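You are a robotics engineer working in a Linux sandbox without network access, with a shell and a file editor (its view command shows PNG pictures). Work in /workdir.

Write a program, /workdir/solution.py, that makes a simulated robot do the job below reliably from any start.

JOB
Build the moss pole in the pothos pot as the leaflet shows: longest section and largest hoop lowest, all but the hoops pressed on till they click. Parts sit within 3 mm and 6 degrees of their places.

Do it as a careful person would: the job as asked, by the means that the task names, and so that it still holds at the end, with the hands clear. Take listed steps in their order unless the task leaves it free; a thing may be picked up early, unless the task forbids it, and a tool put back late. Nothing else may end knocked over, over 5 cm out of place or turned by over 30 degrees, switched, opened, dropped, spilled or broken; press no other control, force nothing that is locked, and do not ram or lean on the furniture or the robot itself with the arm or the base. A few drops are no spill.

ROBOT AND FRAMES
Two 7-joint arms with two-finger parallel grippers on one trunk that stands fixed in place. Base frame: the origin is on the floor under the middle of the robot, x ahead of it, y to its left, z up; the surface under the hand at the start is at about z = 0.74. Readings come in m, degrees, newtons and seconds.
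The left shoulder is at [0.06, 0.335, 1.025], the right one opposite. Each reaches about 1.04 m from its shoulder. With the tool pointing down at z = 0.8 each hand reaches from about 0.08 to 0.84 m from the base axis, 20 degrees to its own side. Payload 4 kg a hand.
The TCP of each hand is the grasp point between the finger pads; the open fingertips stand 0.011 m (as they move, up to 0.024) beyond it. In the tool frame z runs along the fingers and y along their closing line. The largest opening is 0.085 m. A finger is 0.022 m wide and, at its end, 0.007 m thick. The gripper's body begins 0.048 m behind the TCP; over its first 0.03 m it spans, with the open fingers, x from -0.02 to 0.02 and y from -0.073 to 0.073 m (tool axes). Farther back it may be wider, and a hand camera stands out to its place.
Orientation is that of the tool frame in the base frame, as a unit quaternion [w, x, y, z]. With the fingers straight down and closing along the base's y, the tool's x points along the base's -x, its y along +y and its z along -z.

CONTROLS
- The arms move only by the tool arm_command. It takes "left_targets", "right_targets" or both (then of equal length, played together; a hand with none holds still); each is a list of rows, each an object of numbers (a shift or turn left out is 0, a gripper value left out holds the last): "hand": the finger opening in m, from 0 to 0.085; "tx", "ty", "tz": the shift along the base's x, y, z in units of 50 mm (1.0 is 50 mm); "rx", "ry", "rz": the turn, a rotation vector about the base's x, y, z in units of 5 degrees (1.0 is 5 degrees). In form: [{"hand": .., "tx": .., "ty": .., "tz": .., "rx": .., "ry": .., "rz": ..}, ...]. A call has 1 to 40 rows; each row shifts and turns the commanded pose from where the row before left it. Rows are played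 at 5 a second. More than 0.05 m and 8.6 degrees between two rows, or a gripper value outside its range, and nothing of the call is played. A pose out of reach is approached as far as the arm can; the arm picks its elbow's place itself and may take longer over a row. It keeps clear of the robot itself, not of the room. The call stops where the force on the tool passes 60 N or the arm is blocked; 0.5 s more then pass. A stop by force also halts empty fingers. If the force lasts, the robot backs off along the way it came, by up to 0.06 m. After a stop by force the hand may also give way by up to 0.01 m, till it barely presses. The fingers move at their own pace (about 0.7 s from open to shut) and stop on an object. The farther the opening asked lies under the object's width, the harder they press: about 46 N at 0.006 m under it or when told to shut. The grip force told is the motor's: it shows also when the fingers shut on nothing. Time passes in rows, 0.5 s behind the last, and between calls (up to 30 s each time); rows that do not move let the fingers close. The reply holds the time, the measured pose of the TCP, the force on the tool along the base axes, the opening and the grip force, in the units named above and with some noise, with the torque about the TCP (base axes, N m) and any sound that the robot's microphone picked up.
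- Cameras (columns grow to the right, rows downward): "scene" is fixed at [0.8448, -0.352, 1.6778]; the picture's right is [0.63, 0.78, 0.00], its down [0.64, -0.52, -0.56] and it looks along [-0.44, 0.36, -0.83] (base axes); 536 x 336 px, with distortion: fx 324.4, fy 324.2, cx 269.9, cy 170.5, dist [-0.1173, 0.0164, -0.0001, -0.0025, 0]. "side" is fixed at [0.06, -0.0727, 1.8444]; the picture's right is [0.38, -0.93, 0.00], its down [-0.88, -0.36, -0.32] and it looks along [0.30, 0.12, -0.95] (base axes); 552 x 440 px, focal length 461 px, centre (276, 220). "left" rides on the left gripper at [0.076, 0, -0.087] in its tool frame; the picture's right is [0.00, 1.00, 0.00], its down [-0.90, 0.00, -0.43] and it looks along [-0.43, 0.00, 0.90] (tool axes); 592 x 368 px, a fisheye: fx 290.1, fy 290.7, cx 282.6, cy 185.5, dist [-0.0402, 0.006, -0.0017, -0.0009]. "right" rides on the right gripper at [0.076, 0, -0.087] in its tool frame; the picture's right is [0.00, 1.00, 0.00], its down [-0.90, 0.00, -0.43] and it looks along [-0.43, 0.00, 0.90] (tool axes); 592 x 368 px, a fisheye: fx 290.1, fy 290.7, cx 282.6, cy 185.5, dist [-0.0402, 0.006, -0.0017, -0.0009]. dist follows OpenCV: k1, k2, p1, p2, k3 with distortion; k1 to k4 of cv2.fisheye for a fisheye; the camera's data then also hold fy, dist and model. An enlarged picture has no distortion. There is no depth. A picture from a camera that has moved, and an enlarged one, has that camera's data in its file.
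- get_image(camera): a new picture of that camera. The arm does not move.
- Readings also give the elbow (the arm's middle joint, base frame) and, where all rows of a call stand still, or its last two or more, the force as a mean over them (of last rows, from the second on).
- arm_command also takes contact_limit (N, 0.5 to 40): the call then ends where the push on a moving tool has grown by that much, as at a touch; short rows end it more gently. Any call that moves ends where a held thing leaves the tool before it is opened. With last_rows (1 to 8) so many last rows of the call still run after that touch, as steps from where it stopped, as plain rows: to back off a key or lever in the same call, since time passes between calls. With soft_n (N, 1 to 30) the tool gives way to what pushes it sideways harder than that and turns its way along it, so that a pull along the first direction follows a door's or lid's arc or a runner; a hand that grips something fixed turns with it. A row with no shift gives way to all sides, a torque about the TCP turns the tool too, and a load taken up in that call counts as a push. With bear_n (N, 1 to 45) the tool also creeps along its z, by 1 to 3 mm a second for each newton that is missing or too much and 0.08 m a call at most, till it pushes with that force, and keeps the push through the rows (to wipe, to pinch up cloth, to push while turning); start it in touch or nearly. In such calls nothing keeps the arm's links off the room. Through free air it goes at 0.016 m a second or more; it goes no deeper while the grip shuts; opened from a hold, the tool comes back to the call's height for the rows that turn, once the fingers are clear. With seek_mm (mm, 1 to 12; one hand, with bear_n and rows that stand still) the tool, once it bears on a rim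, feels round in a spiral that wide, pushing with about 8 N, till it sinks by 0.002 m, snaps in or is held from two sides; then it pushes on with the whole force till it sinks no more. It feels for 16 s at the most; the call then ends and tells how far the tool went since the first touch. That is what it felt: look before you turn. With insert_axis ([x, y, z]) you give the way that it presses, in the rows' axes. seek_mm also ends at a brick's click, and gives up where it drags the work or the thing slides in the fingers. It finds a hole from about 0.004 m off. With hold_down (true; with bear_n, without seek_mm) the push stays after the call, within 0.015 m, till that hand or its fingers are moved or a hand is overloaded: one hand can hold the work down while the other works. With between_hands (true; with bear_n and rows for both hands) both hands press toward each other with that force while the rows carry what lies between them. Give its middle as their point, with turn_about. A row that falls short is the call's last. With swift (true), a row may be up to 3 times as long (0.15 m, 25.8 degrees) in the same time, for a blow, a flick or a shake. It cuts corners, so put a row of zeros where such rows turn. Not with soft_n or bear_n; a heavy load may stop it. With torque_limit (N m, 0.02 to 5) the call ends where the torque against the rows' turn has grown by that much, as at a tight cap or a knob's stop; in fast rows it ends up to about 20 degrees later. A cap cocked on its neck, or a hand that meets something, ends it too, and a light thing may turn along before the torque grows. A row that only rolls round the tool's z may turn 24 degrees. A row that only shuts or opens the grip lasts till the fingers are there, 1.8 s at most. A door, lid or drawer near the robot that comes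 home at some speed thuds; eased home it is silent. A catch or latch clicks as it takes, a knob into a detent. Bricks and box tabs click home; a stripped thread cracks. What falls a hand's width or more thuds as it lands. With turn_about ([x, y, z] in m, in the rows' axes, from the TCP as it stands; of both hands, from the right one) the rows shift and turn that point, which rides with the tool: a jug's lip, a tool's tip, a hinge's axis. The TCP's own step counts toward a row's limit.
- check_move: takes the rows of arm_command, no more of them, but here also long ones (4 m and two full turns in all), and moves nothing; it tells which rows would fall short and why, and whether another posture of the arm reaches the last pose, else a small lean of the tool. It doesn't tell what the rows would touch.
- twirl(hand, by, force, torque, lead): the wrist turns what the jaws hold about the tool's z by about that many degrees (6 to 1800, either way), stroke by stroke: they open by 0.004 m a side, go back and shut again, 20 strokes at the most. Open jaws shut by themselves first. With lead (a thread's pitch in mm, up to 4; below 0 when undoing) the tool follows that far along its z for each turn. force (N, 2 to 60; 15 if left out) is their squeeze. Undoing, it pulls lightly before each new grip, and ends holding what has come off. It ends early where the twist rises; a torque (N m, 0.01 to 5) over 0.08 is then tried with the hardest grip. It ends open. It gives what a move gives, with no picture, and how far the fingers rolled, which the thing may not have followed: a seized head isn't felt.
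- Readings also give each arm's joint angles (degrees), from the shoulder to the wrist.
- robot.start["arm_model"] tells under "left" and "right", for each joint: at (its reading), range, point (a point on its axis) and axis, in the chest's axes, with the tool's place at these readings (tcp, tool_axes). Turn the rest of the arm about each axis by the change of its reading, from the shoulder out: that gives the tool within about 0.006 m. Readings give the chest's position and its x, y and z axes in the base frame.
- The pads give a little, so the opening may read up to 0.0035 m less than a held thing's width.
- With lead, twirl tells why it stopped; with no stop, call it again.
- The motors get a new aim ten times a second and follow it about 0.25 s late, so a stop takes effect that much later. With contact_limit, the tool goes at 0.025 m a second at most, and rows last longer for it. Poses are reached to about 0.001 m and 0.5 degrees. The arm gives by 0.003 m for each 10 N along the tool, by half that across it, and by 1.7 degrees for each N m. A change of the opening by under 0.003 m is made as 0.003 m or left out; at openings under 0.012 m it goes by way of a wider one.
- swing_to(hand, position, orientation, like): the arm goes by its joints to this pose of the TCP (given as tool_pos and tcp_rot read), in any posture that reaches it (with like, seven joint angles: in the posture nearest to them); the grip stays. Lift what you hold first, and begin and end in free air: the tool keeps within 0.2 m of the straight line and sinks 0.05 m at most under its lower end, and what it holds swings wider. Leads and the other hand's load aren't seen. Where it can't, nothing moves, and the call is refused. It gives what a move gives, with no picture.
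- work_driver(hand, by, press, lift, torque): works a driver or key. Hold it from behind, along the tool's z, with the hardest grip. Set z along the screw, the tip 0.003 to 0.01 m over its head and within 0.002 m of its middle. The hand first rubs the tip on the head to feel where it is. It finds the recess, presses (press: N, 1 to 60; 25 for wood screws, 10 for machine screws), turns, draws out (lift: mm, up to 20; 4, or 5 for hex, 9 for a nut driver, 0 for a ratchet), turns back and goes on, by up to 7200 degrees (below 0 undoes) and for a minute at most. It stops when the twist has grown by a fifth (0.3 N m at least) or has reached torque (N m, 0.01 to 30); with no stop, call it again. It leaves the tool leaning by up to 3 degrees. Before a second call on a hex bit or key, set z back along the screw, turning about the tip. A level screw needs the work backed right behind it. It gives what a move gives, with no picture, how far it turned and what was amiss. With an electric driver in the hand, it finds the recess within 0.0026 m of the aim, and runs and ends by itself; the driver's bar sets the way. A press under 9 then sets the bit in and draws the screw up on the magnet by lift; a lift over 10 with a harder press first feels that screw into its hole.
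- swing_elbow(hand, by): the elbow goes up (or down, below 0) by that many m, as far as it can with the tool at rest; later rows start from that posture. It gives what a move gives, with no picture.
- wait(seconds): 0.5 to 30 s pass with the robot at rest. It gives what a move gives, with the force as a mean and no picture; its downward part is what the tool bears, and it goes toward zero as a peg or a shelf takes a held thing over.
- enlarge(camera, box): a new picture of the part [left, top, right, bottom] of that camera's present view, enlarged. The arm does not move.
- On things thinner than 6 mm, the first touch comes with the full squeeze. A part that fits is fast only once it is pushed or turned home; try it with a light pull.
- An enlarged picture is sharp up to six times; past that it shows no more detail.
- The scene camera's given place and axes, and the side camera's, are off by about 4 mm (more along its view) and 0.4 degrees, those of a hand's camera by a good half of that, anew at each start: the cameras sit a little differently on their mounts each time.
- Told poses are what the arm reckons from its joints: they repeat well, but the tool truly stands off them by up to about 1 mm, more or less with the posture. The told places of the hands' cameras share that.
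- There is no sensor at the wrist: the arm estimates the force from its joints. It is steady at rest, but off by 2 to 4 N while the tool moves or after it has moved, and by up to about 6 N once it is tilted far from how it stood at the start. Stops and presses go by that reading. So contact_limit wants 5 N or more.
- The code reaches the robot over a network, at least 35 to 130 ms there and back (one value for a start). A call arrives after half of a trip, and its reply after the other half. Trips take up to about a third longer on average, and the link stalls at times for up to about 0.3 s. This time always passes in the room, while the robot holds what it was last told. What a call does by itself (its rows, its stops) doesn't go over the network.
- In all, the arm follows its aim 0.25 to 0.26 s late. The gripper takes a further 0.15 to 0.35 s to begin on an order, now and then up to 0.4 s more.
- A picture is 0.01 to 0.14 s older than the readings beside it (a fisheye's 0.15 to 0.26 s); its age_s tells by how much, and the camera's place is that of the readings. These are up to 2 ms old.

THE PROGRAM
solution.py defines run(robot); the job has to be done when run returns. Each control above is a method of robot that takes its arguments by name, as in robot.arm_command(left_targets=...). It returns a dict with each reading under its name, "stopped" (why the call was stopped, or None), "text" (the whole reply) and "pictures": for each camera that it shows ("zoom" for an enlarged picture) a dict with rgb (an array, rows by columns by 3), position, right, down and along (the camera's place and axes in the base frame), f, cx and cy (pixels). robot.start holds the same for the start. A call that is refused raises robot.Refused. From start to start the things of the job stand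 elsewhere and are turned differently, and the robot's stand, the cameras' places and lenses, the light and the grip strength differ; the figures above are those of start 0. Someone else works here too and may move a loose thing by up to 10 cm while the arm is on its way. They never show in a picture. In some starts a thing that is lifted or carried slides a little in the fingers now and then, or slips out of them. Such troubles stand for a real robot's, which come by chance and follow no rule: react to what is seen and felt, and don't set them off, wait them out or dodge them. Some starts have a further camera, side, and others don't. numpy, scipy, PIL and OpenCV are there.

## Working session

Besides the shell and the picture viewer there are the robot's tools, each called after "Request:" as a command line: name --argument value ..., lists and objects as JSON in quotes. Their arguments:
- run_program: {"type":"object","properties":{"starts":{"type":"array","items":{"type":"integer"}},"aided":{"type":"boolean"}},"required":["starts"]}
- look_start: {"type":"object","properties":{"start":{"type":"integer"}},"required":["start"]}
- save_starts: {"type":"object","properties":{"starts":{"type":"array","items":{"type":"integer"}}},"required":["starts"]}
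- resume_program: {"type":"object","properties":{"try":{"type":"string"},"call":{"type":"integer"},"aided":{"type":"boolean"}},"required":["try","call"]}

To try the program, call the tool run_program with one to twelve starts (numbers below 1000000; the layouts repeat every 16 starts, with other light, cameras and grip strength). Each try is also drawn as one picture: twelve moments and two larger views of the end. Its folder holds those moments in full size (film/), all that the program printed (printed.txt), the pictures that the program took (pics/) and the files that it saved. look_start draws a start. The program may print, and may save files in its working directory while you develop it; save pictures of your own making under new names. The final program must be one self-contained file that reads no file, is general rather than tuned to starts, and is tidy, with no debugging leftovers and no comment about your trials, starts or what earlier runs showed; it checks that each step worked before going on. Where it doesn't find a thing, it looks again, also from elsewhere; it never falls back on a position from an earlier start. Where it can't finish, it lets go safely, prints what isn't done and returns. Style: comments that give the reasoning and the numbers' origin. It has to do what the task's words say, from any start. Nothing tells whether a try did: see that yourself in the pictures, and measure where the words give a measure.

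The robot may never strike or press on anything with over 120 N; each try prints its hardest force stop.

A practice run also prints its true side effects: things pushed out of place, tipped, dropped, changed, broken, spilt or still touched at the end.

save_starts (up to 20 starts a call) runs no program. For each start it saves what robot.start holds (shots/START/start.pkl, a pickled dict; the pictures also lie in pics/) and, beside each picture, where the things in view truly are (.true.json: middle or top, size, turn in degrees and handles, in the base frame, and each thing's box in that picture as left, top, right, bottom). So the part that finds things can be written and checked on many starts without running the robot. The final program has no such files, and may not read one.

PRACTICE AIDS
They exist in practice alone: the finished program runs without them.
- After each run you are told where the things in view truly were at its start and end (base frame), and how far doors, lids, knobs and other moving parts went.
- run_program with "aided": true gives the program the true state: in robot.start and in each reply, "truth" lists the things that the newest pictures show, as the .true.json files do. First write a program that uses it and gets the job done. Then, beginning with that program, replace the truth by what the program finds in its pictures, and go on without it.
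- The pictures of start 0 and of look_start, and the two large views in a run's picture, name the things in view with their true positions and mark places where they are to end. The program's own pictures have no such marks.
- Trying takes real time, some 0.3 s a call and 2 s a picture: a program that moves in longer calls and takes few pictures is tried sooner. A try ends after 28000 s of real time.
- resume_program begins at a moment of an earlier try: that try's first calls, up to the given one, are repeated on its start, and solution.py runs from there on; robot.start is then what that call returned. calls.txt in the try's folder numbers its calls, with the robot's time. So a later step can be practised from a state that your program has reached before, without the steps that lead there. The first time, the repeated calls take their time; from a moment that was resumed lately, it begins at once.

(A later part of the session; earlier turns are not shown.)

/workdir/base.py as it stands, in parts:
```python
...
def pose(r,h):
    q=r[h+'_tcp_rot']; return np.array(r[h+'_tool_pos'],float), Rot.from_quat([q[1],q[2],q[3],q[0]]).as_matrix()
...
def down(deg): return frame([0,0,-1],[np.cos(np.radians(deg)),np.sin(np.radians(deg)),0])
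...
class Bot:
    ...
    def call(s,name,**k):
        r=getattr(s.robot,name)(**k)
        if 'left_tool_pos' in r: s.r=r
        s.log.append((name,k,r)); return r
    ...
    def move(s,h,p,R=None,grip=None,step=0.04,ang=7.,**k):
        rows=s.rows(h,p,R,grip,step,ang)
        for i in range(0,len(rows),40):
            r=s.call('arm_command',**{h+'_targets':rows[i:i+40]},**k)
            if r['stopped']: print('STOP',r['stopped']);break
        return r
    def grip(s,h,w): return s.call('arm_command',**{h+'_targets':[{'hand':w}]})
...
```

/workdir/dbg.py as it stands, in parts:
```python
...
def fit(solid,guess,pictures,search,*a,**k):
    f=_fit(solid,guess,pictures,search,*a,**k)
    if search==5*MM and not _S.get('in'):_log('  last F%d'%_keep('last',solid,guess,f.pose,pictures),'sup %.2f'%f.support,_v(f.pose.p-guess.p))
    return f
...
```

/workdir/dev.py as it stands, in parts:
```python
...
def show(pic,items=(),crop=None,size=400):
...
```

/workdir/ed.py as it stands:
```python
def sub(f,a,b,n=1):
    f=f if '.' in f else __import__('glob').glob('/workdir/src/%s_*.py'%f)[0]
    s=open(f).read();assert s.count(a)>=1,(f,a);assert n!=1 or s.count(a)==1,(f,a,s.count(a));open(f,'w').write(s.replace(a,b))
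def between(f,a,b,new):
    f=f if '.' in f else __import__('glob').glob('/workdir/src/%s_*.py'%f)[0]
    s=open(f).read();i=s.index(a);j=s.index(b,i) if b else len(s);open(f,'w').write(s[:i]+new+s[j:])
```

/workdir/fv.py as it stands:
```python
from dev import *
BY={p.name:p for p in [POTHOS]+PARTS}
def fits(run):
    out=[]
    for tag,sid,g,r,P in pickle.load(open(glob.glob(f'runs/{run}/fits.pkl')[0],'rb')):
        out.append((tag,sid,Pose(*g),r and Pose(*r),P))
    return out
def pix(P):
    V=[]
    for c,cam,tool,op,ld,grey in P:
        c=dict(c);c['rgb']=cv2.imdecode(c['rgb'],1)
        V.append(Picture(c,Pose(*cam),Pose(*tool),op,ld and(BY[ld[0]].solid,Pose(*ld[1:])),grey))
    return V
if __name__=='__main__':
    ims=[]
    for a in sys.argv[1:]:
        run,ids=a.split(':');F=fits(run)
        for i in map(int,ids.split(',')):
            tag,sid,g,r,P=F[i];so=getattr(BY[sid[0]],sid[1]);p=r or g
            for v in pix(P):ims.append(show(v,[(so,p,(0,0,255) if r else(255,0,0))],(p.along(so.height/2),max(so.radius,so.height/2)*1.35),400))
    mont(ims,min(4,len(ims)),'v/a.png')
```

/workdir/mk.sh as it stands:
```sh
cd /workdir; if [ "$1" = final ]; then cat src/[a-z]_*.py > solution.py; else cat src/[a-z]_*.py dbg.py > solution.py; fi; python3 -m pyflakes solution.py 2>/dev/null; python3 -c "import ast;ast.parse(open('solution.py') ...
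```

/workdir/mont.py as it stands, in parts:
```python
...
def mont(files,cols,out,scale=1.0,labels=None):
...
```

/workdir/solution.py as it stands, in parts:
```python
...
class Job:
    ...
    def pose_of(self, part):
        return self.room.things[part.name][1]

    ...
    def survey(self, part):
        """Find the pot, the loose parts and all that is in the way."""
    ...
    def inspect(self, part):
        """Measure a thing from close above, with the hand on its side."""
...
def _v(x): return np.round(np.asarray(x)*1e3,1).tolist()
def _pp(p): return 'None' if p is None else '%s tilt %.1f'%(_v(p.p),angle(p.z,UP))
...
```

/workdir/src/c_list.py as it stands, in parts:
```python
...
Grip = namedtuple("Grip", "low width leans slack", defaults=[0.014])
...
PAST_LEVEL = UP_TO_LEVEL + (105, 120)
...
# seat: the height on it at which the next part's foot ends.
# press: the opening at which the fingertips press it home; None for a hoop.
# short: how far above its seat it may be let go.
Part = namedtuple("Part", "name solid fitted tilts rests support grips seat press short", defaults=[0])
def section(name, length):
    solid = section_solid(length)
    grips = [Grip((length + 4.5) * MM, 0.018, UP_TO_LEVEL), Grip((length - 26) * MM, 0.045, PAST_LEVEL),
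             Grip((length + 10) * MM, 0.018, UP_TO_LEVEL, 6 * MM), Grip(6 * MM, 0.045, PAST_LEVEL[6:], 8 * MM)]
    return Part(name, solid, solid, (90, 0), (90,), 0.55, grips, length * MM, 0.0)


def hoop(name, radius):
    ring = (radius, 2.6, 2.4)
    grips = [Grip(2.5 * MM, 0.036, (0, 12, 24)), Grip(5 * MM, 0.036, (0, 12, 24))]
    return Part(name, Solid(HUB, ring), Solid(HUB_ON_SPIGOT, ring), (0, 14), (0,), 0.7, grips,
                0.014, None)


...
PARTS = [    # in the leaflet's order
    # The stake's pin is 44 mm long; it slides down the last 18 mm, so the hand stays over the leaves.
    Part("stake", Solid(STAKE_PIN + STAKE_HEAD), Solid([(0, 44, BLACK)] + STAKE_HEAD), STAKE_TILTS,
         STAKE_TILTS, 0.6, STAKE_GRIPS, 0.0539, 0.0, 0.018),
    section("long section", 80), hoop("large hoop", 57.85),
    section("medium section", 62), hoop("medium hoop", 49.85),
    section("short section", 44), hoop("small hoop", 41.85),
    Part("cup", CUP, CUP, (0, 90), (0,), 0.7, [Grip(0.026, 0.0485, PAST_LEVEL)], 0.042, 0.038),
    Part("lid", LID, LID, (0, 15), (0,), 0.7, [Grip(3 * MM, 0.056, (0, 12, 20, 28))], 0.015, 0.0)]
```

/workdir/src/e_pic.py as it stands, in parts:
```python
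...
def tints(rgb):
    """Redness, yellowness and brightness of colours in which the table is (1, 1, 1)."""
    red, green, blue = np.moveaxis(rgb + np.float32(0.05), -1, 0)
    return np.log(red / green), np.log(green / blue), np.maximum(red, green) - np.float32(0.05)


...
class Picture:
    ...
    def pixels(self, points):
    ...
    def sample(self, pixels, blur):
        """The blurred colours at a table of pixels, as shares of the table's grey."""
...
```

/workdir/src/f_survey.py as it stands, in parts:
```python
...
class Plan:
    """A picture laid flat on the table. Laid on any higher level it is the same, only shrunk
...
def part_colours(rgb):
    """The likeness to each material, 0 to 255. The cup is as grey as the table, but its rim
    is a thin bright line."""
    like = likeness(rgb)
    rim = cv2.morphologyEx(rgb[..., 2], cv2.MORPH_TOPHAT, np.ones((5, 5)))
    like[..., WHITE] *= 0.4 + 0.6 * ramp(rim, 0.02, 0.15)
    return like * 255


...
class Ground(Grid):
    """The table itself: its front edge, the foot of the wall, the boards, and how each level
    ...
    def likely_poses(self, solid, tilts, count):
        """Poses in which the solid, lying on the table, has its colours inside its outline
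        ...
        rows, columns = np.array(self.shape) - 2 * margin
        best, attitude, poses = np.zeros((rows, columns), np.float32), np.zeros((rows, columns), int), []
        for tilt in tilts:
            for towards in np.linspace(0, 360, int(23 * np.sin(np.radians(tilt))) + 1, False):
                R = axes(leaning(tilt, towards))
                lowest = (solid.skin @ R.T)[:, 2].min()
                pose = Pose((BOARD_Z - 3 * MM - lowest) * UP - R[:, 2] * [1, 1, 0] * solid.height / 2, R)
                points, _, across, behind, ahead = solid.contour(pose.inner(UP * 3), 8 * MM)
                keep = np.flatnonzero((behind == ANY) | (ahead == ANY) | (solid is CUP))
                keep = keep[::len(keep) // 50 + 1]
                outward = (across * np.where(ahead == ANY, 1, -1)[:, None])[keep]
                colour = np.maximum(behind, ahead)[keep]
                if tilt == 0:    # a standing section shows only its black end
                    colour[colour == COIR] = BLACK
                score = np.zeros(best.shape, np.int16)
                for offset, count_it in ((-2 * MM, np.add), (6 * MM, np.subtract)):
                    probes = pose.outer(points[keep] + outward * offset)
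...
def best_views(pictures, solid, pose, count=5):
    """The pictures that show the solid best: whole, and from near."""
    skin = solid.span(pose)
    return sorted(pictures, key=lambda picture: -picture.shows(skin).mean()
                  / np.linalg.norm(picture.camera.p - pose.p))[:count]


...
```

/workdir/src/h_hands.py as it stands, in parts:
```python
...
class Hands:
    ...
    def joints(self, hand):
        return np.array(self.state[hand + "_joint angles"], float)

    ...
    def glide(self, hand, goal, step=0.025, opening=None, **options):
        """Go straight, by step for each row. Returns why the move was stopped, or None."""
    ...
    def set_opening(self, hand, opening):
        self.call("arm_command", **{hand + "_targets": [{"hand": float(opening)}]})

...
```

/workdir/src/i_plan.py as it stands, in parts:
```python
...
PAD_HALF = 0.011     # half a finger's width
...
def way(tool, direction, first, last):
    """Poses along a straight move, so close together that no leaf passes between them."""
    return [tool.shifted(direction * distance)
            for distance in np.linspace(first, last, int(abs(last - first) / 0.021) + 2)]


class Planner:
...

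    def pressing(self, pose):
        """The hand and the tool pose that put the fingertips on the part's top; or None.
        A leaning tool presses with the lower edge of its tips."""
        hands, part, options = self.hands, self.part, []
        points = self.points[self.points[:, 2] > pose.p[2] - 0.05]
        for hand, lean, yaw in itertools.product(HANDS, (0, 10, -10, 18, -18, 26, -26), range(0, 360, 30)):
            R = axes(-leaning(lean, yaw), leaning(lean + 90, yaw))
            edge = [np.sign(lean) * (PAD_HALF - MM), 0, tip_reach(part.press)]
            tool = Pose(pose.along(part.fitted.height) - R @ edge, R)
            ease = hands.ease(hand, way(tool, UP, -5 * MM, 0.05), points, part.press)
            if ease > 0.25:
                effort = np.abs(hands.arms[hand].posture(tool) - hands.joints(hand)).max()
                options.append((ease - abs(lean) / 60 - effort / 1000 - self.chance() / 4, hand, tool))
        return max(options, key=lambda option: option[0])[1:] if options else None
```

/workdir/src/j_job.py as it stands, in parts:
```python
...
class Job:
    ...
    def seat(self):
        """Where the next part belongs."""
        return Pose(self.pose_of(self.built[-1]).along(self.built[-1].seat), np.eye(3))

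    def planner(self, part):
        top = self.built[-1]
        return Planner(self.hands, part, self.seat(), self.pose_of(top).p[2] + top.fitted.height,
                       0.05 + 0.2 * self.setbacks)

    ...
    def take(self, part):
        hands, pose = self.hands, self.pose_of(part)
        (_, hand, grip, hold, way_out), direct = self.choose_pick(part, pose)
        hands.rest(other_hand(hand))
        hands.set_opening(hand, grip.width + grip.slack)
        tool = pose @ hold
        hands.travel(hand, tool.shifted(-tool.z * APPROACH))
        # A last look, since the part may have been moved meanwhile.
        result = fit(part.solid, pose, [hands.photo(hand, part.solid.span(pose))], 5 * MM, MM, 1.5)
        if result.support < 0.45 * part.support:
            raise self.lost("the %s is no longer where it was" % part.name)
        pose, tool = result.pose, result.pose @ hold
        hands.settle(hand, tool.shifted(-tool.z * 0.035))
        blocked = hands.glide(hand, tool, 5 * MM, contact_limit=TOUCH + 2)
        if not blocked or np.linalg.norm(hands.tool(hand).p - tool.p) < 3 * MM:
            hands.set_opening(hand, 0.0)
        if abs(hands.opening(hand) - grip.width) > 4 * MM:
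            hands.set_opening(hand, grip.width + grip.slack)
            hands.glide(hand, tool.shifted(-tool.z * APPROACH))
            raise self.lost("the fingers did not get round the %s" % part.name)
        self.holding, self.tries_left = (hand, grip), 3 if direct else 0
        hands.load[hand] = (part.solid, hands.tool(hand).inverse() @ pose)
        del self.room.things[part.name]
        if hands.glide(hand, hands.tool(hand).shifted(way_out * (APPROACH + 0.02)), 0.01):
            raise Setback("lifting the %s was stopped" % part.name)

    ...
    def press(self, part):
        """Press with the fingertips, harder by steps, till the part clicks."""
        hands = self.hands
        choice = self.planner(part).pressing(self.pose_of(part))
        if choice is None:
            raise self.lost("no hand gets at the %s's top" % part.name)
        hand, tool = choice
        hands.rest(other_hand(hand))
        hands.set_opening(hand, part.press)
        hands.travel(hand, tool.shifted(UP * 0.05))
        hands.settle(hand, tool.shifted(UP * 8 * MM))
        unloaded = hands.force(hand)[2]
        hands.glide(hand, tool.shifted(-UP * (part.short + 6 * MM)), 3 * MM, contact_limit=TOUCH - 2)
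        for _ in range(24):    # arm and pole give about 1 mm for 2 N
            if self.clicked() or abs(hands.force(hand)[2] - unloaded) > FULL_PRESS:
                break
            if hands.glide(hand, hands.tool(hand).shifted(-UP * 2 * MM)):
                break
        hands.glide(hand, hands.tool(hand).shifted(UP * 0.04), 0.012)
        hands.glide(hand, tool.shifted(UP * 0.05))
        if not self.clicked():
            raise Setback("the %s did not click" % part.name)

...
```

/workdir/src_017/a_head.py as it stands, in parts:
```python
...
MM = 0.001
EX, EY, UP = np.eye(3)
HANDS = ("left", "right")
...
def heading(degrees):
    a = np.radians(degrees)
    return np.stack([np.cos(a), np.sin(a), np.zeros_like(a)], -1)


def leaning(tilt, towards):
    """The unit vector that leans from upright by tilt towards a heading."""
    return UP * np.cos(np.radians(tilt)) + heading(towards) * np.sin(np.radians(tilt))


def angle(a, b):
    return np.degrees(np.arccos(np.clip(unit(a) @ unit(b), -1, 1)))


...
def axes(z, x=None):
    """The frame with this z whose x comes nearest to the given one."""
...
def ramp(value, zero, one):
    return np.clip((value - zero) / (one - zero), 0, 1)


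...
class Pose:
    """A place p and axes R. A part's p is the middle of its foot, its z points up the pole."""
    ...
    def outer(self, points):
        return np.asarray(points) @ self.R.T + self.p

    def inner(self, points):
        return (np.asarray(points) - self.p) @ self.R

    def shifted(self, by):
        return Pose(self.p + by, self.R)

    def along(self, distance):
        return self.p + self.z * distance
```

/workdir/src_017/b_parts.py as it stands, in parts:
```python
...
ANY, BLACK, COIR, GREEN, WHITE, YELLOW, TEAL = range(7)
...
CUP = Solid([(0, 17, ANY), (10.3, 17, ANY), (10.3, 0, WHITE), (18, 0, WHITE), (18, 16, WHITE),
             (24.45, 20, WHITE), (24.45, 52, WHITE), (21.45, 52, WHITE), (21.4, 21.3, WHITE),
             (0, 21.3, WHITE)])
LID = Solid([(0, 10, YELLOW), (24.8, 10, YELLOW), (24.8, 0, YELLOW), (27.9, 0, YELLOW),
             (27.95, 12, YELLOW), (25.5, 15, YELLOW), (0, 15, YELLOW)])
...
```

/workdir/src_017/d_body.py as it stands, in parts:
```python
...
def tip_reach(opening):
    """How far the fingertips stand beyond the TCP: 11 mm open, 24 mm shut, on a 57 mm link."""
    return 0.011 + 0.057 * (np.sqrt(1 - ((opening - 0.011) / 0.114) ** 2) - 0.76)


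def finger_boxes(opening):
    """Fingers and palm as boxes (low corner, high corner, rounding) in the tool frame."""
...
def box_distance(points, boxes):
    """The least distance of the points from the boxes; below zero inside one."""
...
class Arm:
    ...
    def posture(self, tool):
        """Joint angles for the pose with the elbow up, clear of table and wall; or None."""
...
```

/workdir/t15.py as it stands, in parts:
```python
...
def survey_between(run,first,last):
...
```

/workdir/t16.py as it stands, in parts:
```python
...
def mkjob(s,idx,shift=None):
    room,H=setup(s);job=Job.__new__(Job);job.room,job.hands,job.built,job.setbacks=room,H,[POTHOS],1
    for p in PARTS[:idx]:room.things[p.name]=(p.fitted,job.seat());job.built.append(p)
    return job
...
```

View /workdir/v/a.png

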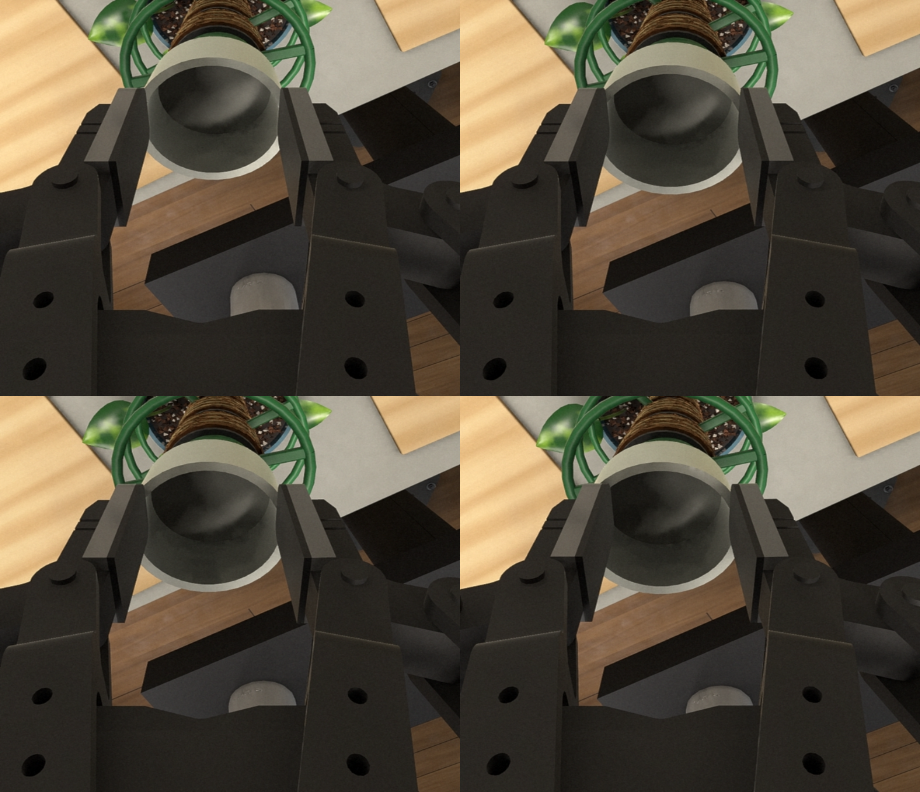

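```bash
cd /workdir; python3 - <<'E'
from ed import *
sub('c','# press: the opening at which the fingertips press it home; None for a hoop.','# press: the height on it at which the shut fingertips press it home; None for a hoop.')
sub('c','''0.55, grips, length * MM, 0.0)''','''0.55, grips, length * MM, solid.height)''')
sub('c','STAKE_GRIPS, 0.0539, 0.0, 0.018)','STAKE_GRIPS, 0.0539, 0.0692, 0.018)')
sub('c','''    Part("cup", CUP, CUP, (0, 90), (0,), 0.7, [Grip(0.026, 0.0485, PAST_LEVEL)], 0.042, 0.038),''','''    # The cup is pressed on its floor: open fingers on its rim would fold at about 18 N.
    Part("cup", CUP, CUP, (0, 90), (0,), 0.7, [Grip(0.026, 0.0485, PAST_LEVEL)], 0.042, 0.0213),''')
sub('c','(0, 12, 20, 28))], 0.015, 0.0)]','(0, 12, 20, 28))], 0.015, 0.015)]')
between('i','    def pressing(self, pose):',None,'''    def pressing(self, pose):
        """The hand and the tool pose that put the shut fingertips on the part; or None.
        A leaning tool presses with the lower edge of its tips: on the axis, or in a hollow
        just so far off it that the fingers are as clear of one wall as of the other."""
        hands, part, options = self.hands, self.part, []
        points = self.points[self.points[:, 2] > pose.p[2] - 0.05]
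        depth = part.fitted.height - part.press
        for hand, lean, yaw in itertools.product(HANDS, (0, 10, -10, 18, -18, 26, -26), range(0, 360, 30)):
            R = axes(-leaning(lean, yaw), leaning(lean + 90, yaw))
            edge = [np.sign(lean) * (PAD_HALF - MM), 0, tip_reach(0)]
            tool = Pose(pose.along(part.press) - R @ edge, R)
            if depth > MM:
                across = np.sign(lean) * (PAD_HALF - MM) * np.cos(np.radians(lean))
                tool = tool.shifted(heading(yaw) * (across - depth / 2 * np.tan(np.radians(lean))))
            ease = hands.ease(hand, way(tool, UP, -5 * MM, 0.05), points, 0.0)
            if ease > 0.25:
                effort = np.abs(hands.arms[hand].posture(tool) - hands.joints(hand)).max()
                options.append((ease - abs(lean) / 60 - effort / 1000 - self.chance() / 4, hand, tool))
        return max(options, key=lambda option: option[0])[1:] if options else None
''')
sub('j','hands.set_opening(hand, part.press)','hands.set_opening(hand, 0.0)')
sub('j','''        hands.glide(hand, hands.tool(hand).shifted(UP * 0.04), 0.012)
        hands.glide(hand, tool.shifted(UP * 0.05))
''','''        hands.glide(hand, tool.shifted(UP * 0.05), 0.012)
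''')
E
cat > t18.py <<'E'
from t16 import *
for s in (0,1,2,3,4,5,6,8,9,10,11,12,13,15):
    job=mkjob(s,7);cup=PARTS[7];seat=job.seat();h,t=job.planner(cup).pressing(seat)
    g=min(box_distance(t.shifted(UP*d).inner(seat.outer(CUP.skin[CUP.skin[:,2]>0.025])),finger_boxes(0.0)) for d in np.arange(0,0.04,0.002))
    print(s,h,'lean %.0f'%angle(-t.z,UP),'gap %.1f'%(g*1e3))
E
python3 t18.py; sh mk.sh
```

```text
Traceback (most recent call last):
  File "/workdir/t18.py", line 3, in <module>
    job=mkjob(s,7);cup=PARTS[7];seat=job.seat();h,t=job.planner(cup).pressing(seat)
                                                ^^^
TypeError: cannot unpack non-iterable NoneType object
```

```bash
cd /workdir; python3 - <<'E'
from ed import *
sub('i','''        points = self.points[self.points[:, 2] > pose.p[2] - 0.05]
        depth''','''        covered = np.linalg.norm((self.points - pose.p)[:, :2], axis=1) < 0.012    # the spigot in it
        points = self.points[(self.points[:, 2] > pose.p[2] - 0.05) & ~covered]
        depth''')
E
python3 t18.py; sh mk.sh
```

```text
0 left lean 0 gap 4.6
1 left lean 10 gap 3.6
2 left lean 10 gap 3.6
3 left lean 10 gap 3.6
4 right lean 26 gap 1.5
5 left lean 10 gap 3.6
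6 left lean 10 gap 3.4
8 right lean 10 gap 3.6
9 left lean 10 gap 3.4
10 left lean 10 gap 3.4
11 right lean 10 gap 3.6
12 right lean 10 gap 3.6
13 left lean 0 gap 4.7
15 left lean 18 gap 2.3
```

```bash
cd /workdir; cat > t19.py <<'E'
from t16 import *
for s in (4,15,1,8):
    job=mkjob(s,7);cup=PARTS[7];seat=job.seat();pl=job.planner(cup);H=job.hands;o=[]
    for lean in (0,5,10,14,18,26):
        b=(0,)
        for hand,sg,yaw in itertools.product(HANDS,(1,-1),range(0,360,15)):
            R=axes(-leaning(lean*sg,yaw),leaning(lean*sg+90,yaw));t=Pose(seat.along(cup.press)-R@[0,0,tip_reach(0)],R)
            e=H.ease(hand,way(t,UP,0,0.05),pl.points[:0],0.)
            if e>b[0]:b=(round(e,2),hand[0],np.round(H.arms[hand].posture(t.shifted(UP*0.05))).tolist())
        o.append((lean,b))
    print(s,seat.p);[print('  ',x) for x in o]
E
python3 t19.py
```

```text
4 [ 0.67 -0.04  1.06]
   (0, (0,))
   (5, (0,))
   (10, (0,))
   (14, (0,))
   (18, (np.float64(0.45), 'r', [24.0, 42.0, -0.0, 27.0, -2.0, 93.0, 5.0]))
   (26, (np.float64(0.82), 'r', [24.0, 31.0, -0.0, 49.0, -3.0, 74.0, 6.0]))
15 [0.59 0.14 1.06]
   (0, (0,))
   (5, (np.float64(0.63), 'l', [20.0, 34.0, 0.0, 38.0, 0.0, 103.0, -5.0]))
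   (10, (np.float64(0.81), 'l', [19.0, 29.0, 0.0, 48.0, -2.0, 93.0, 11.0]))
   (14, (np.float64(0.93), 'l', [21.0, 25.0, 0.0, 56.0, 1.0, 86.0, -6.0]))
   (18, (1.0, 'l', [15.0, 23.0, 0.0, 60.0, -9.0, 82.0, -150.0]))
   (26, (1.0, 'l', [8.0, 21.0, 0.0, 66.0, -21.0, 77.0, -126.0]))
1 [0.51 0.09 1.06]
   (0, (np.float64(0.65), 'l', [28.0, 29.0, 0.0, 47.0, 0.0, 104.0, -28.0]))
   (5, (np.float64(0.92), 'l', [28.0, 24.0, 0.0, 55.0, -0.0, 96.0, 2.0]))
   (10, (1.0, 'l', [25.0, 21.0, 0.0, 61.0, -6.0, 90.0, -145.0]))
   (14, (1.0, 'l', [21.0, 20.0, 0.0, 63.0, -11.0, 89.0, -127.0]))
   (18, (1.0, 'l', [17.0, 22.0, 0.0, 61.0, -17.0, 91.0, -108.0]))
   (26, (1.0, 'l', [12.0, 20.0, 0.0, 67.0, -25.0, 87.0, -102.0]))
8 [ 0.52 -0.09  1.06]
   (0, (np.float64(0.59), 'r', [27.0, 31.0, -0.0, 44.0, -0.0, 105.0, -42.0]))
   (5, (np.float64(0.88), 'r', [27.0, 25.0, -0.0, 53.0, -0.0, 97.0, 3.0]))
   (10, (1.0, 'r', [29.0, 21.0, -0.0, 61.0, 2.0, 89.0, -13.0]))
   (14, (1.0, 'r', [34.0, 21.0, -0.0, 62.0, 10.0, 88.0, 132.0]))
   (18, (1.0, 'r', [38.0, 22.0, -0.0, 61.0, 17.0, 90.0, 113.0]))
   (26, (1.0, 'l', [37.0, 25.0, 0.0, 60.0, -10.0, 71.0, 24.0]))
```

```bash
cd /workdir; python3 - <<'E'
from ed import *
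sub('i','''                options.append((ease - abs(lean) / 60 - effort / 1000 - self.chance() / 4, hand, tool))''','''                slant = abs(lean) / (15 if depth > MM else 60)
                options.append((ease - slant - effort / 1000 - self.chance() / 4, hand, tool))''')
E
python3 t18.py | tr '\n' ';'; sh mk.sh; echo
for r in 024_start17 024_start22 017_start3 017_start4 017_start2 017_start8; do echo == $r; grep -B7 -A6 -E "SETBACK (the (left|right) arm was stopped|lifting)" runs/$r/log.txt | grep -E "< inspect|choose_pick|! |< take" | cut -c1-150; done; sed -n 748,758p runs/024_start17/calls.txt; sed -n 912,922p runs/024_start22/calls.txt
```

```text
0 left lean 0 gap 4.6;1 left lean 0 gap 4.7;2 left lean 0 gap 4.7;3 right lean 0 gap 4.6;4 right lean 18 gap 2.3;5 left lean 0 gap 4.7;6 left lean 0 gap 5.0;8 right lean 0 gap 4.7;9 left lean 0 gap 4.7;10 left lean 0 gap 5.0;11 right lean 0 gap 4.6;12 right lean 0 gap 4.7;13 left lean 0 gap 4.7;15 left lean 10 gap 3.4;
== 024_start17
1127.3 #738 < inspect [430.8, -254.7, 748.6] tilt 0.3
1127.3 #738 < choose_pick right m0.3 w48 slack14 th30v tilt30 exit0
1149.7 #753 < take 0.0488
1155.4 #757   ! swing_to ght hand): the held thing left the tool thud [('right', [-1.2, 2.1, -0.7], 0.0276)]
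1276.5 #846 < inspect [447.3, -247.5, 748.6] tilt 0.4
1276.5 #846 < choose_pick right m0.4 w48 slack14 th40v tilt40 exit0
== 024_start22
1335.6 #904 < inspect [452.3, -309.7, 747.4] tilt 4.8
1335.6 #904 < choose_pick right m-0.1 w56 slack14 th28v tilt31 exit0
1356.1 #917 < take 0.0559
1364.4 #921   ! swing_to ght hand): the held thing left the tool thud [('right', [0.0, 1.3, -1.1], 0.035)]
1495.9 #1014 < inspect [510.0, -15.3, 744.7] tilt 11.9
1495.9 #1014 < choose_pick left m-0.5 w56 slack14 th28v tilt16 exit0
== 017_start3
 697.4 #489 < inspect [477.4, 292.1, 771.4] tilt 90.6
 697.4 #489 < choose_pick left m0.1 w18 slack14 th90v tilt1 exit0
 720.8 #504   ! arm_command row 8 (left hand): the held thing left the tool None [('left', [-0.3, 1.4, -0.7], 0.0)]
 846.8 #594 < inspect [524.8, 315.7, 748.4] tilt 0.5
 846.8 #594 < choose_pick left m0.3 w18 slack14 th0v tilt0 exit0
== 017_start4
 908.8 #626 < inspect [685.6, -436.2, 749.2] tilt 0.3
 908.8 #626 < choose_pick right m-0.3 w36 slack14 th24v tilt24 exit0
 924.6 #638   ! arm_command row 7 (right hand): the held thing left the tool None [('right', [-1.6, -1.3, 0.7], 0.0)]
1041.8 #728 < inspect [686.2, -436.5, 748.9] tilt 0.3
1041.8 #728 < choose_pick right m-0.4 w36 slack14 th24v tilt24 exit0
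== 017_start2
1501.9 #1052   ! swing_to ft hand): the held thing left the tool thud [('left', [-1.7, 0.2, -0.7], 0.0)]
1639.9 #1144 < inspect [456.4, 294.5, 771.6] tilt 90.3
1639.9 #1144 < choose_pick left m-0.3 w18 slack14 th90v tilt15 exit0
== 017_start8
 620.8 #431   ! swing_to ft hand): the held thing left the tool thud [('left', [1.0, -2.4, -2.4], 0.0)]
 741.4 #520 < inspect [664.0, 412.9, 762.2] tilt 90.0
 741.4 #520 < choose_pick left m-0.5 w18 slack14 th80v tilt18 exit0
748 1142.0 s arm_command
749 1142.8 s arm_command
750 1143.7 s arm_command
751 1145.7 s arm_command
752 1147.4 s arm_command
753 1149.7 s arm_command
754 1150.9 s wait
755 1151.0 s enlarge
756 1153.3 s swing_to
757 1155.4 s swing_to
758 1157.0 s wait
912 1348.4 s arm_command
913 1349.2 s arm_command
914 1350.0 s arm_command
915 1352.2 s arm_command
916 1353.9 s arm_command
917 1356.1 s arm_command
918 1357.2 s wait
919 1357.3 s enlarge
920 1360.9 s swing_to
921 1364.4 s swing_to
922 1366.0 s wait
```

```bash
cd /workdir; cat > exp11.py <<'E'
def run(robot):
    b=Bot(robot);h='right';rng=np.random.default_rng(1)
    def truth(n):
        r=robot.get_image(camera='scene')
        t=[t for t in r['truth'] if n in t['name']]
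        return t[0] if t else None
    b.move('left',[0.32,0.45,1.12])
    for name,w,dz,home in(('yellow lid',0.056,0.012,None),('small hoop',0.036,0.016,None),('drip cup',0.0485,0.02,None)):
        out=[];t=truth(name);home=np.array([0.40,0.22]) if False else np.array(t['centre'][:2])
        for i in range(9):
            t=truth(name)
            if t is None or t['tilt']>25:break
            c=np.array(t['centre']);R=down(t['yaw'] if 0 else 0)
            b.move(h,[*c[:2],0.92],R,grip=min(w+0.02,0.085));b.move(h,c+[0,0,dz],R,step=0.02);b.grip(h,0.0)
            if b.r['right_width']<0.02:out.append('miss');b.move(h,[*c[:2],0.92],R,grip=0.08);continue
            b.move(h,[*c[:2],0.92],R,step=0.02)
            z=rng.uniform(0.86,1.05);tilt=rng.uniform(0,50);a=rng.uniform(0,6.28)
            Rt=Rot.from_rotvec(np.radians(tilt)*np.array([np.cos(a)*0.6,np.sin(a),0])).as_matrix()@R
            b.move(h,[0.42,-0.22,z],Rt);b.grip(h,0.085);b.call('wait',seconds=1.5);b.move(h,[0.38,-0.3,1.1],R);t=truth(name)
            out.append((round(z,2),round(tilt),None if t is None else (t['tilt'],np.round(t['centre'],2).tolist())))
        print(name,out)
E
cat base.py exp11.py > solution.py
```

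```text
(no output)
```

Request:
run_program --starts '[22]' --aided true

```text
start 22: the program ran to its end; ended at 148 s after 139 calls; force stops 0; side effects: none; picture: runs/026_start22/film.png
truly, at the start (base frame, m): potted pothos middle [0.525, 0.127, 0.815], turned -90.0 degrees; large hoop middle [0.568, -0.076, 0.756], turned 84.0 degrees; medium hoop middle [0.636, -0.239, 0.756], turned -35.0 degrees; small hoop middle [0.351, 0.058, 0.747], turned 169.0 degrees; black stake middle [0.439, 0.389, 0.772], turned -118.0 degrees; long coir section middle [0.621, 0.489, 0.771], turned -37.0 degrees; medium coir section middle [0.616, 0.583, 0.771], turned 83.0 degrees; short coir section middle [0.456, 0.31, 0.771], turned -121.0 degrees; white drip cup middle [0.372, -0.186, 0.775], turned 35.0 degrees; yellow lid middle [0.452, -0.31, 0.756], turned -97.0 degrees; left pole parts board middle [0.496, 0.451, 0.768], turned -95.0 degrees; right pole parts board middle [0.505, -0.175, 0.744], turned -90.0 degrees; pole leaflet middle [0.799, 0.157, 0.873], turned -87.0 degrees
truly, at the end (base frame, m): potted pothos middle [0.525, 0.127, 0.815], turned -90.0 degrees; large hoop middle [0.568, -0.076, 0.756], turned 84.0 degrees; medium hoop middle [0.636, -0.239, 0.756], turned -35.0 degrees; small hoop middle [0.351, 0.058, 0.747], turned 169.0 degrees; black stake middle [0.439, 0.389, 0.772], turned -118.0 degrees; long coir section middle [0.621, 0.489, 0.771], turned -37.0 degrees; medium coir section middle [0.616, 0.583, 0.771], turned 83.0 degrees; short coir section middle [0.456, 0.31, 0.771], turned -121.0 degrees; white drip cup middle [0.372, -0.186, 0.775], turned 35.0 degrees; yellow lid middle [0.452,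 -0.31, 0.756], turned -97.0 degrees; right pole parts board middle [0.505, -0.175, 0.744], turned -90.0 degrees; left pole parts board middle [0.496, 0.451, 0.768], turned -95.0 degrees
STOP stopped in row 11 (right hand): the arm was blocked; the commanded pose is now the measured one
STOP stopped in row 2 (right hand): the arm was blocked (upper arm on something outside); the commanded pose is now the measured one
STOP stopped in row 3 (right hand): the arm was blocked (forearm on something outside); the commanded pose is now the measured one
STOP stopped in row 2 (right hand): the arm was blocked (forearm on something outside); the commanded pose is now the measured one
yellow lid ['miss', 'miss', 'miss', 'miss', 'miss', 'miss', 'miss', 'miss', 'miss']
small hoop ['miss', 'miss', 'miss', 'miss', 'miss', 'miss', 'miss', 'miss', 'miss']
drip cup ['miss', 'miss', 'miss', 'miss', 'miss', 'miss', 'miss', 'miss', 'miss']
```

```bash
cd /workdir; sed -i "s/R=down(t\['yaw'\] if 0 else 0)/R=down(180)/; s/b.move(h,\[0.38,-0.3,1.1\],R)/b.move(h,[0.42,-0.2,1.1],R)/" exp11.py; cat base.py exp11.py > solution.py
```

```text
(no output)
```

Request:
run_program --starts '[25,21]' --aided true

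```text
start 25: the program ran to its end; ended at 80 s after 57 calls; force stops 1, the hardest at 68 N; side effects: none; picture: runs/027_start25/film.png
truly, at the start (base frame, m): potted pothos middle [0.541, 0.136, 0.815], turned -101.0 degrees; large hoop middle [0.619, -0.096, 0.756], turned 117.0 degrees; medium hoop middle [0.568, -0.243, 0.756], turned -92.0 degrees; small hoop middle [0.451, -0.062, 0.756], turned -75.0 degrees; black stake middle [0.622, 0.313, 0.772], turned -95.0 degrees; long coir section middle [0.464, 0.51, 0.772], turned 92.0 degrees; medium coir section middle [0.46, 0.571, 0.771], turned -120.0 degrees; short coir section middle [0.34, 0.523, 0.772], turned -117.0 degrees; white drip cup middle [0.414, -0.185, 0.775], turned -92.0 degrees; yellow lid middle [0.38, -0.28, 0.756], turned -151.0 degrees; left pole parts board middle [0.478, 0.44, 0.768], turned -88.0 degrees; right pole parts board middle [0.5, -0.163, 0.744], turned -92.0 degrees; pole leaflet middle [0.817, 0.171, 0.873], turned -89.0 degrees
truly, at the end (base frame, m): potted pothos middle [0.541, 0.136, 0.815], turned -101.0 degrees; large hoop middle [0.619, -0.096, 0.756], turned 117.0 degrees; medium hoop middle [0.568, -0.243, 0.756], turned -92.0 degrees; small hoop middle [0.431, -0.246, 0.768], turned -73.0 degrees; black stake middle [0.622, 0.313, 0.772], turned -95.0 degrees; long coir section middle [0.464, 0.51, 0.772], turned 92.0 degrees; medium coir section middle [0.46, 0.571, 0.771], turned -120.0 degrees; short coir section middle [0.34, 0.523, 0.772], turned -117.0 degrees; white drip cup middle [0.343, -0.303, 0.774], turned 116.0 degrees; yellow lid middle [0.421, -0.214, 0.756], turned 90.0 degrees; right pole parts board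 middle [0.5, -0.163, 0.744], turned -92.0 degrees; left pole parts board middle [0.478, 0.44, 0.768], turned -88.0 degrees
yellow lid [(0.96, 48, (180, [0.42, -0.23, 0.76]))]
STOP stopped in row 7 (right hand): the force on the tool passed its limit at 68 N (the readings are from after the stop); the commanded pose is now the measured one
small hoop [(1.04, 16, (14, [0.41, -0.27, 0.76])), (1.02, 20, (13, [0.44, -0.26, 0.76])), (0.87, 38, (39, [0.43, -0.22, 0.78]))]
drip cup [(0.92, 39, (73, [0.34, -0.3, 0.77]))]

start 21: the program ran to its end; ended at 155 s after 111 calls; force stops 0; side effects: none; picture: runs/027_start21/film.png
truly, at the start (base frame, m): potted pothos middle [0.52, 0.048, 0.815], turned -97.0 degrees; large hoop middle [0.623, -0.169, 0.756], turned -74.0 degrees; medium hoop middle [0.645, -0.351, 0.756], turned -89.0 degrees; small hoop middle [0.415, -0.195, 0.756], turned 30.0 degrees; black stake middle [0.416, 0.341, 0.767], turned -41.0 degrees; long coir section middle [0.671, 0.628, 0.762], turned -108.0 degrees; medium coir section middle [0.685, 0.382, 0.772], turned -76.0 degrees; short coir section middle [0.625, 0.309, 0.772], turned -168.0 degrees; white drip cup middle [0.489, -0.3, 0.775], turned -89.0 degrees; yellow lid middle [0.455, -0.395, 0.756], turned -75.0 degrees; left pole parts board middle [0.555, 0.335, 0.768], turned -90.0 degrees; right pole parts board middle [0.574, -0.274, 0.744], turned -89.0 degrees
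truly, at the end (base frame, m): potted pothos middle [0.52, 0.048, 0.815], turned -97.0 degrees; large hoop middle [0.624, -0.167, 0.756], turned -74.0 degrees; medium hoop middle [0.645, -0.349, 0.756], turned -89.0 degrees; small hoop middle [0.43, -0.232, 0.759], turned 20.0 degrees; black stake middle [0.416, 0.341, 0.767], turned -41.0 degrees; long coir section middle [0.671, 0.628, 0.762], turned -108.0 degrees; medium coir section middle [0.685, 0.382, 0.772], turned -76.0 degrees; short coir section middle [0.625, 0.309, 0.772], turned -168.0 degrees; white drip cup middle [0.545, -0.167, 0.774], turned 177.0 degrees; yellow lid middle [0.369, -0.232, 0.747], turned 14.0 degrees; right pole parts board middle [0.574, -0.272, 0.744], turned -89.0 degrees
yellow lid [(0.96, 48, (27, [0.39, -0.22, 0.76]))]
small hoop ['miss', (1.04, 16, (4, [0.42, -0.23, 0.76])), (1.02, 20, (4, [0.43, -0.25, 0.76])), (0.87, 38, (4, [0.42, -0.23, 0.76])), (0.92, 39, (0, [0.36, -0.24, 0.76])), (0.95, 7, (5, [0.42, -0.22, 0.76])), (0.9, 13, (5, [0.43, -0.22, 0.76])), (0.91, 24, (5, [0.43, -0.21, 0.76])), (1.04, 36, (4, [0.43, -0.23, 0.76]))]
drip cup [(0.91, 8, (90, [0.55, -0.17, 0.77]))]
```

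```bash
cd /workdir; cp -r src src_024; tail -3 runs/027_start25/calls.txt; cat > res.py <<'E'

# ---- resume wrapper
class _Proxy:
    def __init__(s,robot):
        s.r=robot;s.start=dict(robot.wait(seconds=0.5));s.start['pictures']={h:robot.get_image(camera=h)['pictures'][h] for h in HANDS}
        s.start.setdefault('chest position',[0,0,1.0247])
    def __getattr__(s,n):return getattr(s.r,n)
_run2=run
def run(robot):_run2(_Proxy(robot))
E
cat > exp12.py <<'E'
def _run(robot):
    job=Job(robot);job.survey(PARTS[0]);print({n:(_v(x[1].p),round(angle(x[1].z,UP))) for n,x in job.room.things.items()})
    for p in (PARTS[8],PARTS[7],PARTS[6]):
        try:job.inspect(p);print(p.name,_pp(job.pose_of(p)))
        except (Setback,KeyError) as e:print(p.name,repr(e))
E
sh mk.sh; cat res.py exp12.py >> solution.py
```

```text
55 79.9 s arm_command
56 80.0 s get_image
57 80.1 s get_image
```

Request:
resume_program --try "027_start25" --call 55 --aided true

```text
start 25: the program ran to its end; ended at 238 s after 106 calls; force stops 1, the hardest at 68 N; side effects: none; picture: runs/028_start25/film.png
truly, at the start (base frame, m): potted pothos middle [0.541, 0.136, 0.815], turned -101.0 degrees; large hoop middle [0.619, -0.096, 0.756], turned 117.0 degrees; medium hoop middle [0.568, -0.243, 0.756], turned -92.0 degrees; small hoop middle [0.451, -0.062, 0.756], turned -75.0 degrees; black stake middle [0.622, 0.313, 0.772], turned -95.0 degrees; long coir section middle [0.464, 0.51, 0.772], turned 92.0 degrees; medium coir section middle [0.46, 0.571, 0.771], turned -120.0 degrees; short coir section middle [0.34, 0.523, 0.772], turned -117.0 degrees; white drip cup middle [0.414, -0.185, 0.775], turned -92.0 degrees; yellow lid middle [0.38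, -0.28, 0.756], turned -151.0 degrees; left pole parts board middle [0.478, 0.44, 0.768], turned -88.0 degrees; right pole parts board middle [0.5, -0.163, 0.744], turned -92.0 degrees; pole leaflet middle [0.817, 0.171, 0.873], turned -89.0 degrees
truly, at the end (base frame, m): potted pothos middle [0.541, 0.136, 0.815], turned -101.0 degrees; large hoop middle [0.619, -0.096, 0.756], turned 117.0 degrees; medium hoop middle [0.568, -0.243, 0.756], turned -92.0 degrees; small hoop middle [0.431, -0.246, 0.768], turned -73.0 degrees; black stake middle [0.622, 0.313, 0.772], turned -95.0 degrees; long coir section middle [0.464, 0.51, 0.772], turned 92.0 degrees; medium coir section middle [0.46, 0.571, 0.771], turned -120.0 degrees; short coir section middle [0.34, 0.523, 0.772], turned -117.0 degrees; white drip cup middle [0.343, -0.303, 0.774], turned 116.0 degrees; yellow lid middle [0.421, -0.214, 0.756], turned 90.0 degrees; right pole parts board middle [0.5, -0.163, 0.744], turned -92.0 degrees; left pole parts board middle [0.478, 0.44, 0.768], turned -88.0 degrees
{'stake': ([589.0, 319.2, 770.8], 89), 'long section': ([409.2, 510.8, 771.7], 90), 'large hoop': ([618.5, -93.0, 746.9], 0), 'medium section': ([419.1, 594.3, 771.4], 90), 'medium hoop': ([567.2, -240.7, 747.2], 1), 'short section': ([373.2, 508.8, 771.7], 90), 'small hoop': ([429.7, -241.4, 760.7], 19), 'pot': ([519.3, 134.1, 740.0], 0)}
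lid KeyError('lid')
cup KeyError('cup')
small hoop [429.6, -242.9, 761.2] tilt 18.4
```

```bash
cd /workdir; cat > t20.py <<'E'
from t15 import *
V=survey_between('028_start25',4,200);print({h:len(v) for h,v in V.items()})
ims=[show(v,[],(np.array([0.38,-0.26,0.76]),0.11),400) for v in best_views(V['right'],CUP,Pose([0.36,-0.28,0.76],np.eye(3)),6)]
mont(ims,3,'v/a.png')
E
python3 t20.py; ls runs/028_start25/pics | head -20 | tr '\n' ' '
```

```text
{'left': 13, 'right': 13}
071_left.json 071_left.png 072_right.json 072_right.png 081_right.json 081_right.png 084_right.json 084_right.png 088_right.json 088_right.png 091_right.json 091_right.png 095_right.json 095_right.png 098_right.json 098_right.png 102_right.json 102_right.png 104_zoom.json 104_zoom.png 
```

View /workdir/v/a.png

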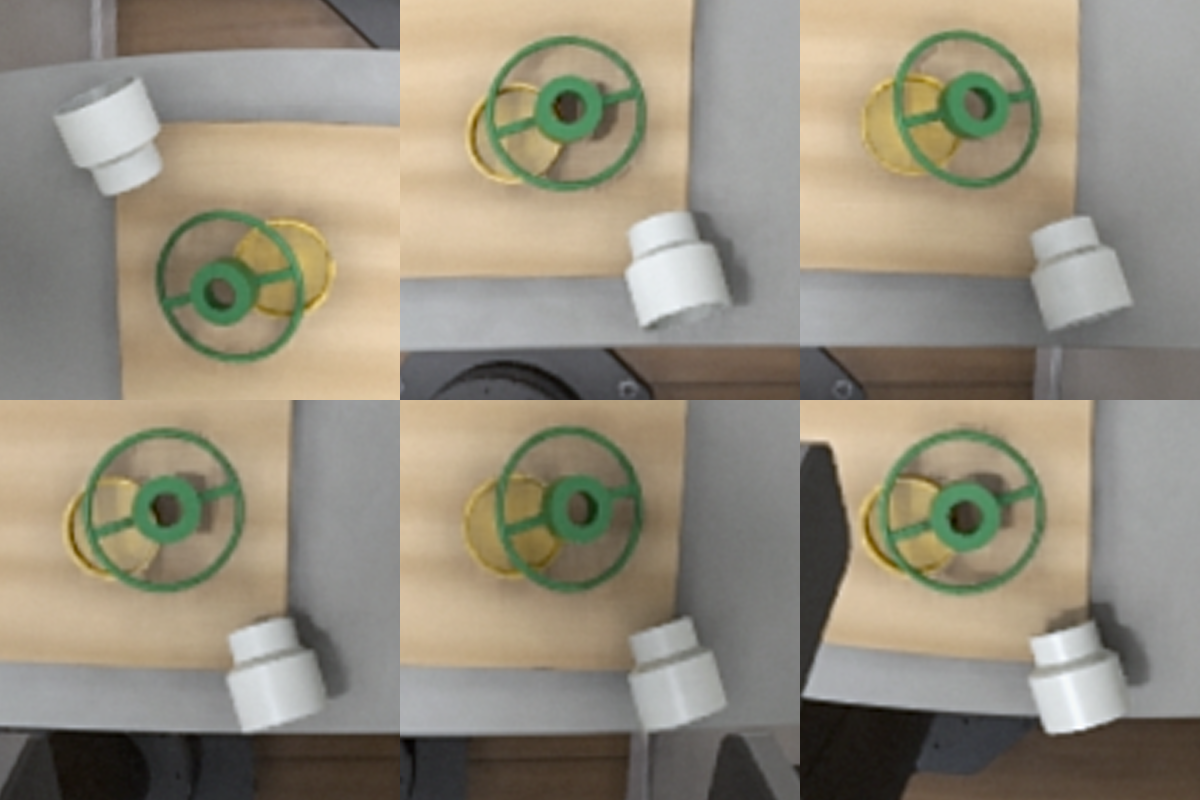

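```bash
cd /workdir; python3 - <<'E'
from ed import *
sub('f','''    """The likeness to each material, 0 to 255. The cup is as grey as the table, but its rim
    is a thin bright line."""''','''    """The likeness to each material, 0 to 255. The standing cup is as grey as the table, but
    its rim is a thin bright line; fallen over, it is bright all over."""''')
sub('f','''    like[..., WHITE] *= 0.4 + 0.6 * ramp(rim, 0.02, 0.15)
''','''    like[..., WHITE] *= 0.4 + 0.6 * np.maximum(ramp(rim, 0.02, 0.15), ramp(rgb[..., 2], 1.05, 1.35))
''')
E
cat > t21.py <<'E'
from t15 import *
V=survey_between('028_start25',72,200);print({h:len(v) for h,v in V.items()});A=V['left']+V['right']
PL={h:[Plan(p) for p in V[h]] for h in HANDS};G=Ground(PL['left']+PL['right'])
for part,tilts in((PARTS[7],(0,75,90,180)),(PARTS[8],(0,15,90,180))):
    for g in G.likely_poses(part.solid,tilts,6):
        f=fit(part.solid,g,best_views(A,part.solid,g),10*MM,tilt=20);print(part.name,g.along(part.solid.height/2),round(angle(g.z,UP)),'->',f.pose.along(part.solid.height/2),round(angle(f.pose.z,UP)),round(f.support,2))
v=best_views(A,LID,Pose([0.421,-0.214,0.75],np.eye(3)))[0]
for p in([0.41,-0.2,0.753],[0.40,-0.195,0.763],[0.343,-0.303,0.798]):print([float(x.round(2)) for x in tints(v.sample(v.pixels(np.array([[p]])),0.5)[0,0])])
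E
python3 t21.py
```

```text
{'left': 12, 'right': 12}
cup [ 0.35 -0.3   0.77] 0 -> [ 0.34 -0.3   0.76] 13 0.28
cup [ 0.33 -0.3   0.77] 75 -> [ 0.33 -0.3   0.77] 93 0.27
cup [0.74 0.22 0.77] 180 -> [0.74 0.22 0.77] 167 0.16
cup [0.71 0.01 0.77] 90 -> [0.71 0.01 0.76] 101 0.04
cup [0.71 0.05 0.77] 90 -> [0.71 0.06 0.77] 90 0.1
cup [ 0.78 -0.01  0.77] 0 -> [ 0.77 -0.02  0.77] 4 0.16
lid [0.84 0.73 0.77] 90 -> [0.85 0.73 0.77] 96 0.16
lid [0.72 0.65 0.77] 90 -> [0.72 0.65 0.76] 91 0.1
lid [0.73 0.66 0.77] 90 -> [0.73 0.66 0.79] 87 0.13
lid [0.71 0.75 0.75] 180 -> [0.71 0.75 0.75] 165 0.1
lid [ 0.42 -0.21  0.75] 180 -> [ 0.42 -0.21  0.75] 170 0.15
lid [0.81 0.75 0.77] 90 -> [0.82 0.76 0.77] 79 0.18
[0.1599999964237213, 0.550000011920929, 1.1799999475479126]
[0.17000000178813934, 0.5199999809265137, 1.1200000047683716]
[-0.009999999776482582, -0.0, 1.1100000143051147]
```

```bash
cd /workdir; python3 - <<'E'
from ed import *
sub('f','''    rim = cv2.morphologyEx(rgb[..., 2], cv2.MORPH_TOPHAT, np.ones((5, 5)))
    like[..., WHITE] *= 0.4 + 0.6 * np.maximum(ramp(rim, 0.02, 0.15), ramp(rgb[..., 2], 1.05, 1.35))
''','''    rim, body = (cv2.morphologyEx(rgb[..., 2], cv2.MORPH_TOPHAT, np.ones((n, n))) for n in (5, 31))
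    like[..., WHITE] *= 0.4 + 0.6 * np.maximum(ramp(rim, 0.02, 0.15), ramp(body, 0.1, 0.25))
''')
sub('f','''                keep = np.flatnonzero((behind == ANY) | (ahead == ANY) | (solid is CUP))''','''                keep = np.flatnonzero((behind == ANY) | (ahead == ANY) | (solid is CUP and tilt == 0))''')
E
sed -i 's/print(part.name,g.along(part.solid.height\/2),/print(part.name,g.along(part.solid.height\/2),g.z,/' t21.py; python3 t21.py | head -7
```

```text
{'left': 12, 'right': 12}
cup [ 0.34 -0.3   0.77] [-0.89 -0.38  0.26] 75 -> [ 0.34 -0.3   0.77] 75 0.66
cup [0.33 0.75 0.77] [0. 0. 1.] 0 -> [0.32 0.76 0.76] 5 0.15
cup [0.33 0.5  0.77] [-1.  0.  0.] 90 -> [0.33 0.5  0.76] 80 0.28
cup [0.68 0.77 0.77] [-1.  0.  0.] 90 -> [0.68 0.78 0.77] 90 0.18
cup [0.68 0.74 0.77] [-0.97  0.26  0.  ] 90 -> [0.67 0.74 0.76] 89 0.18
cup [0.29 0.5  0.77] [1. 0. 0.] 90 -> [0.29 0.5  0.77] 97 0.23
```

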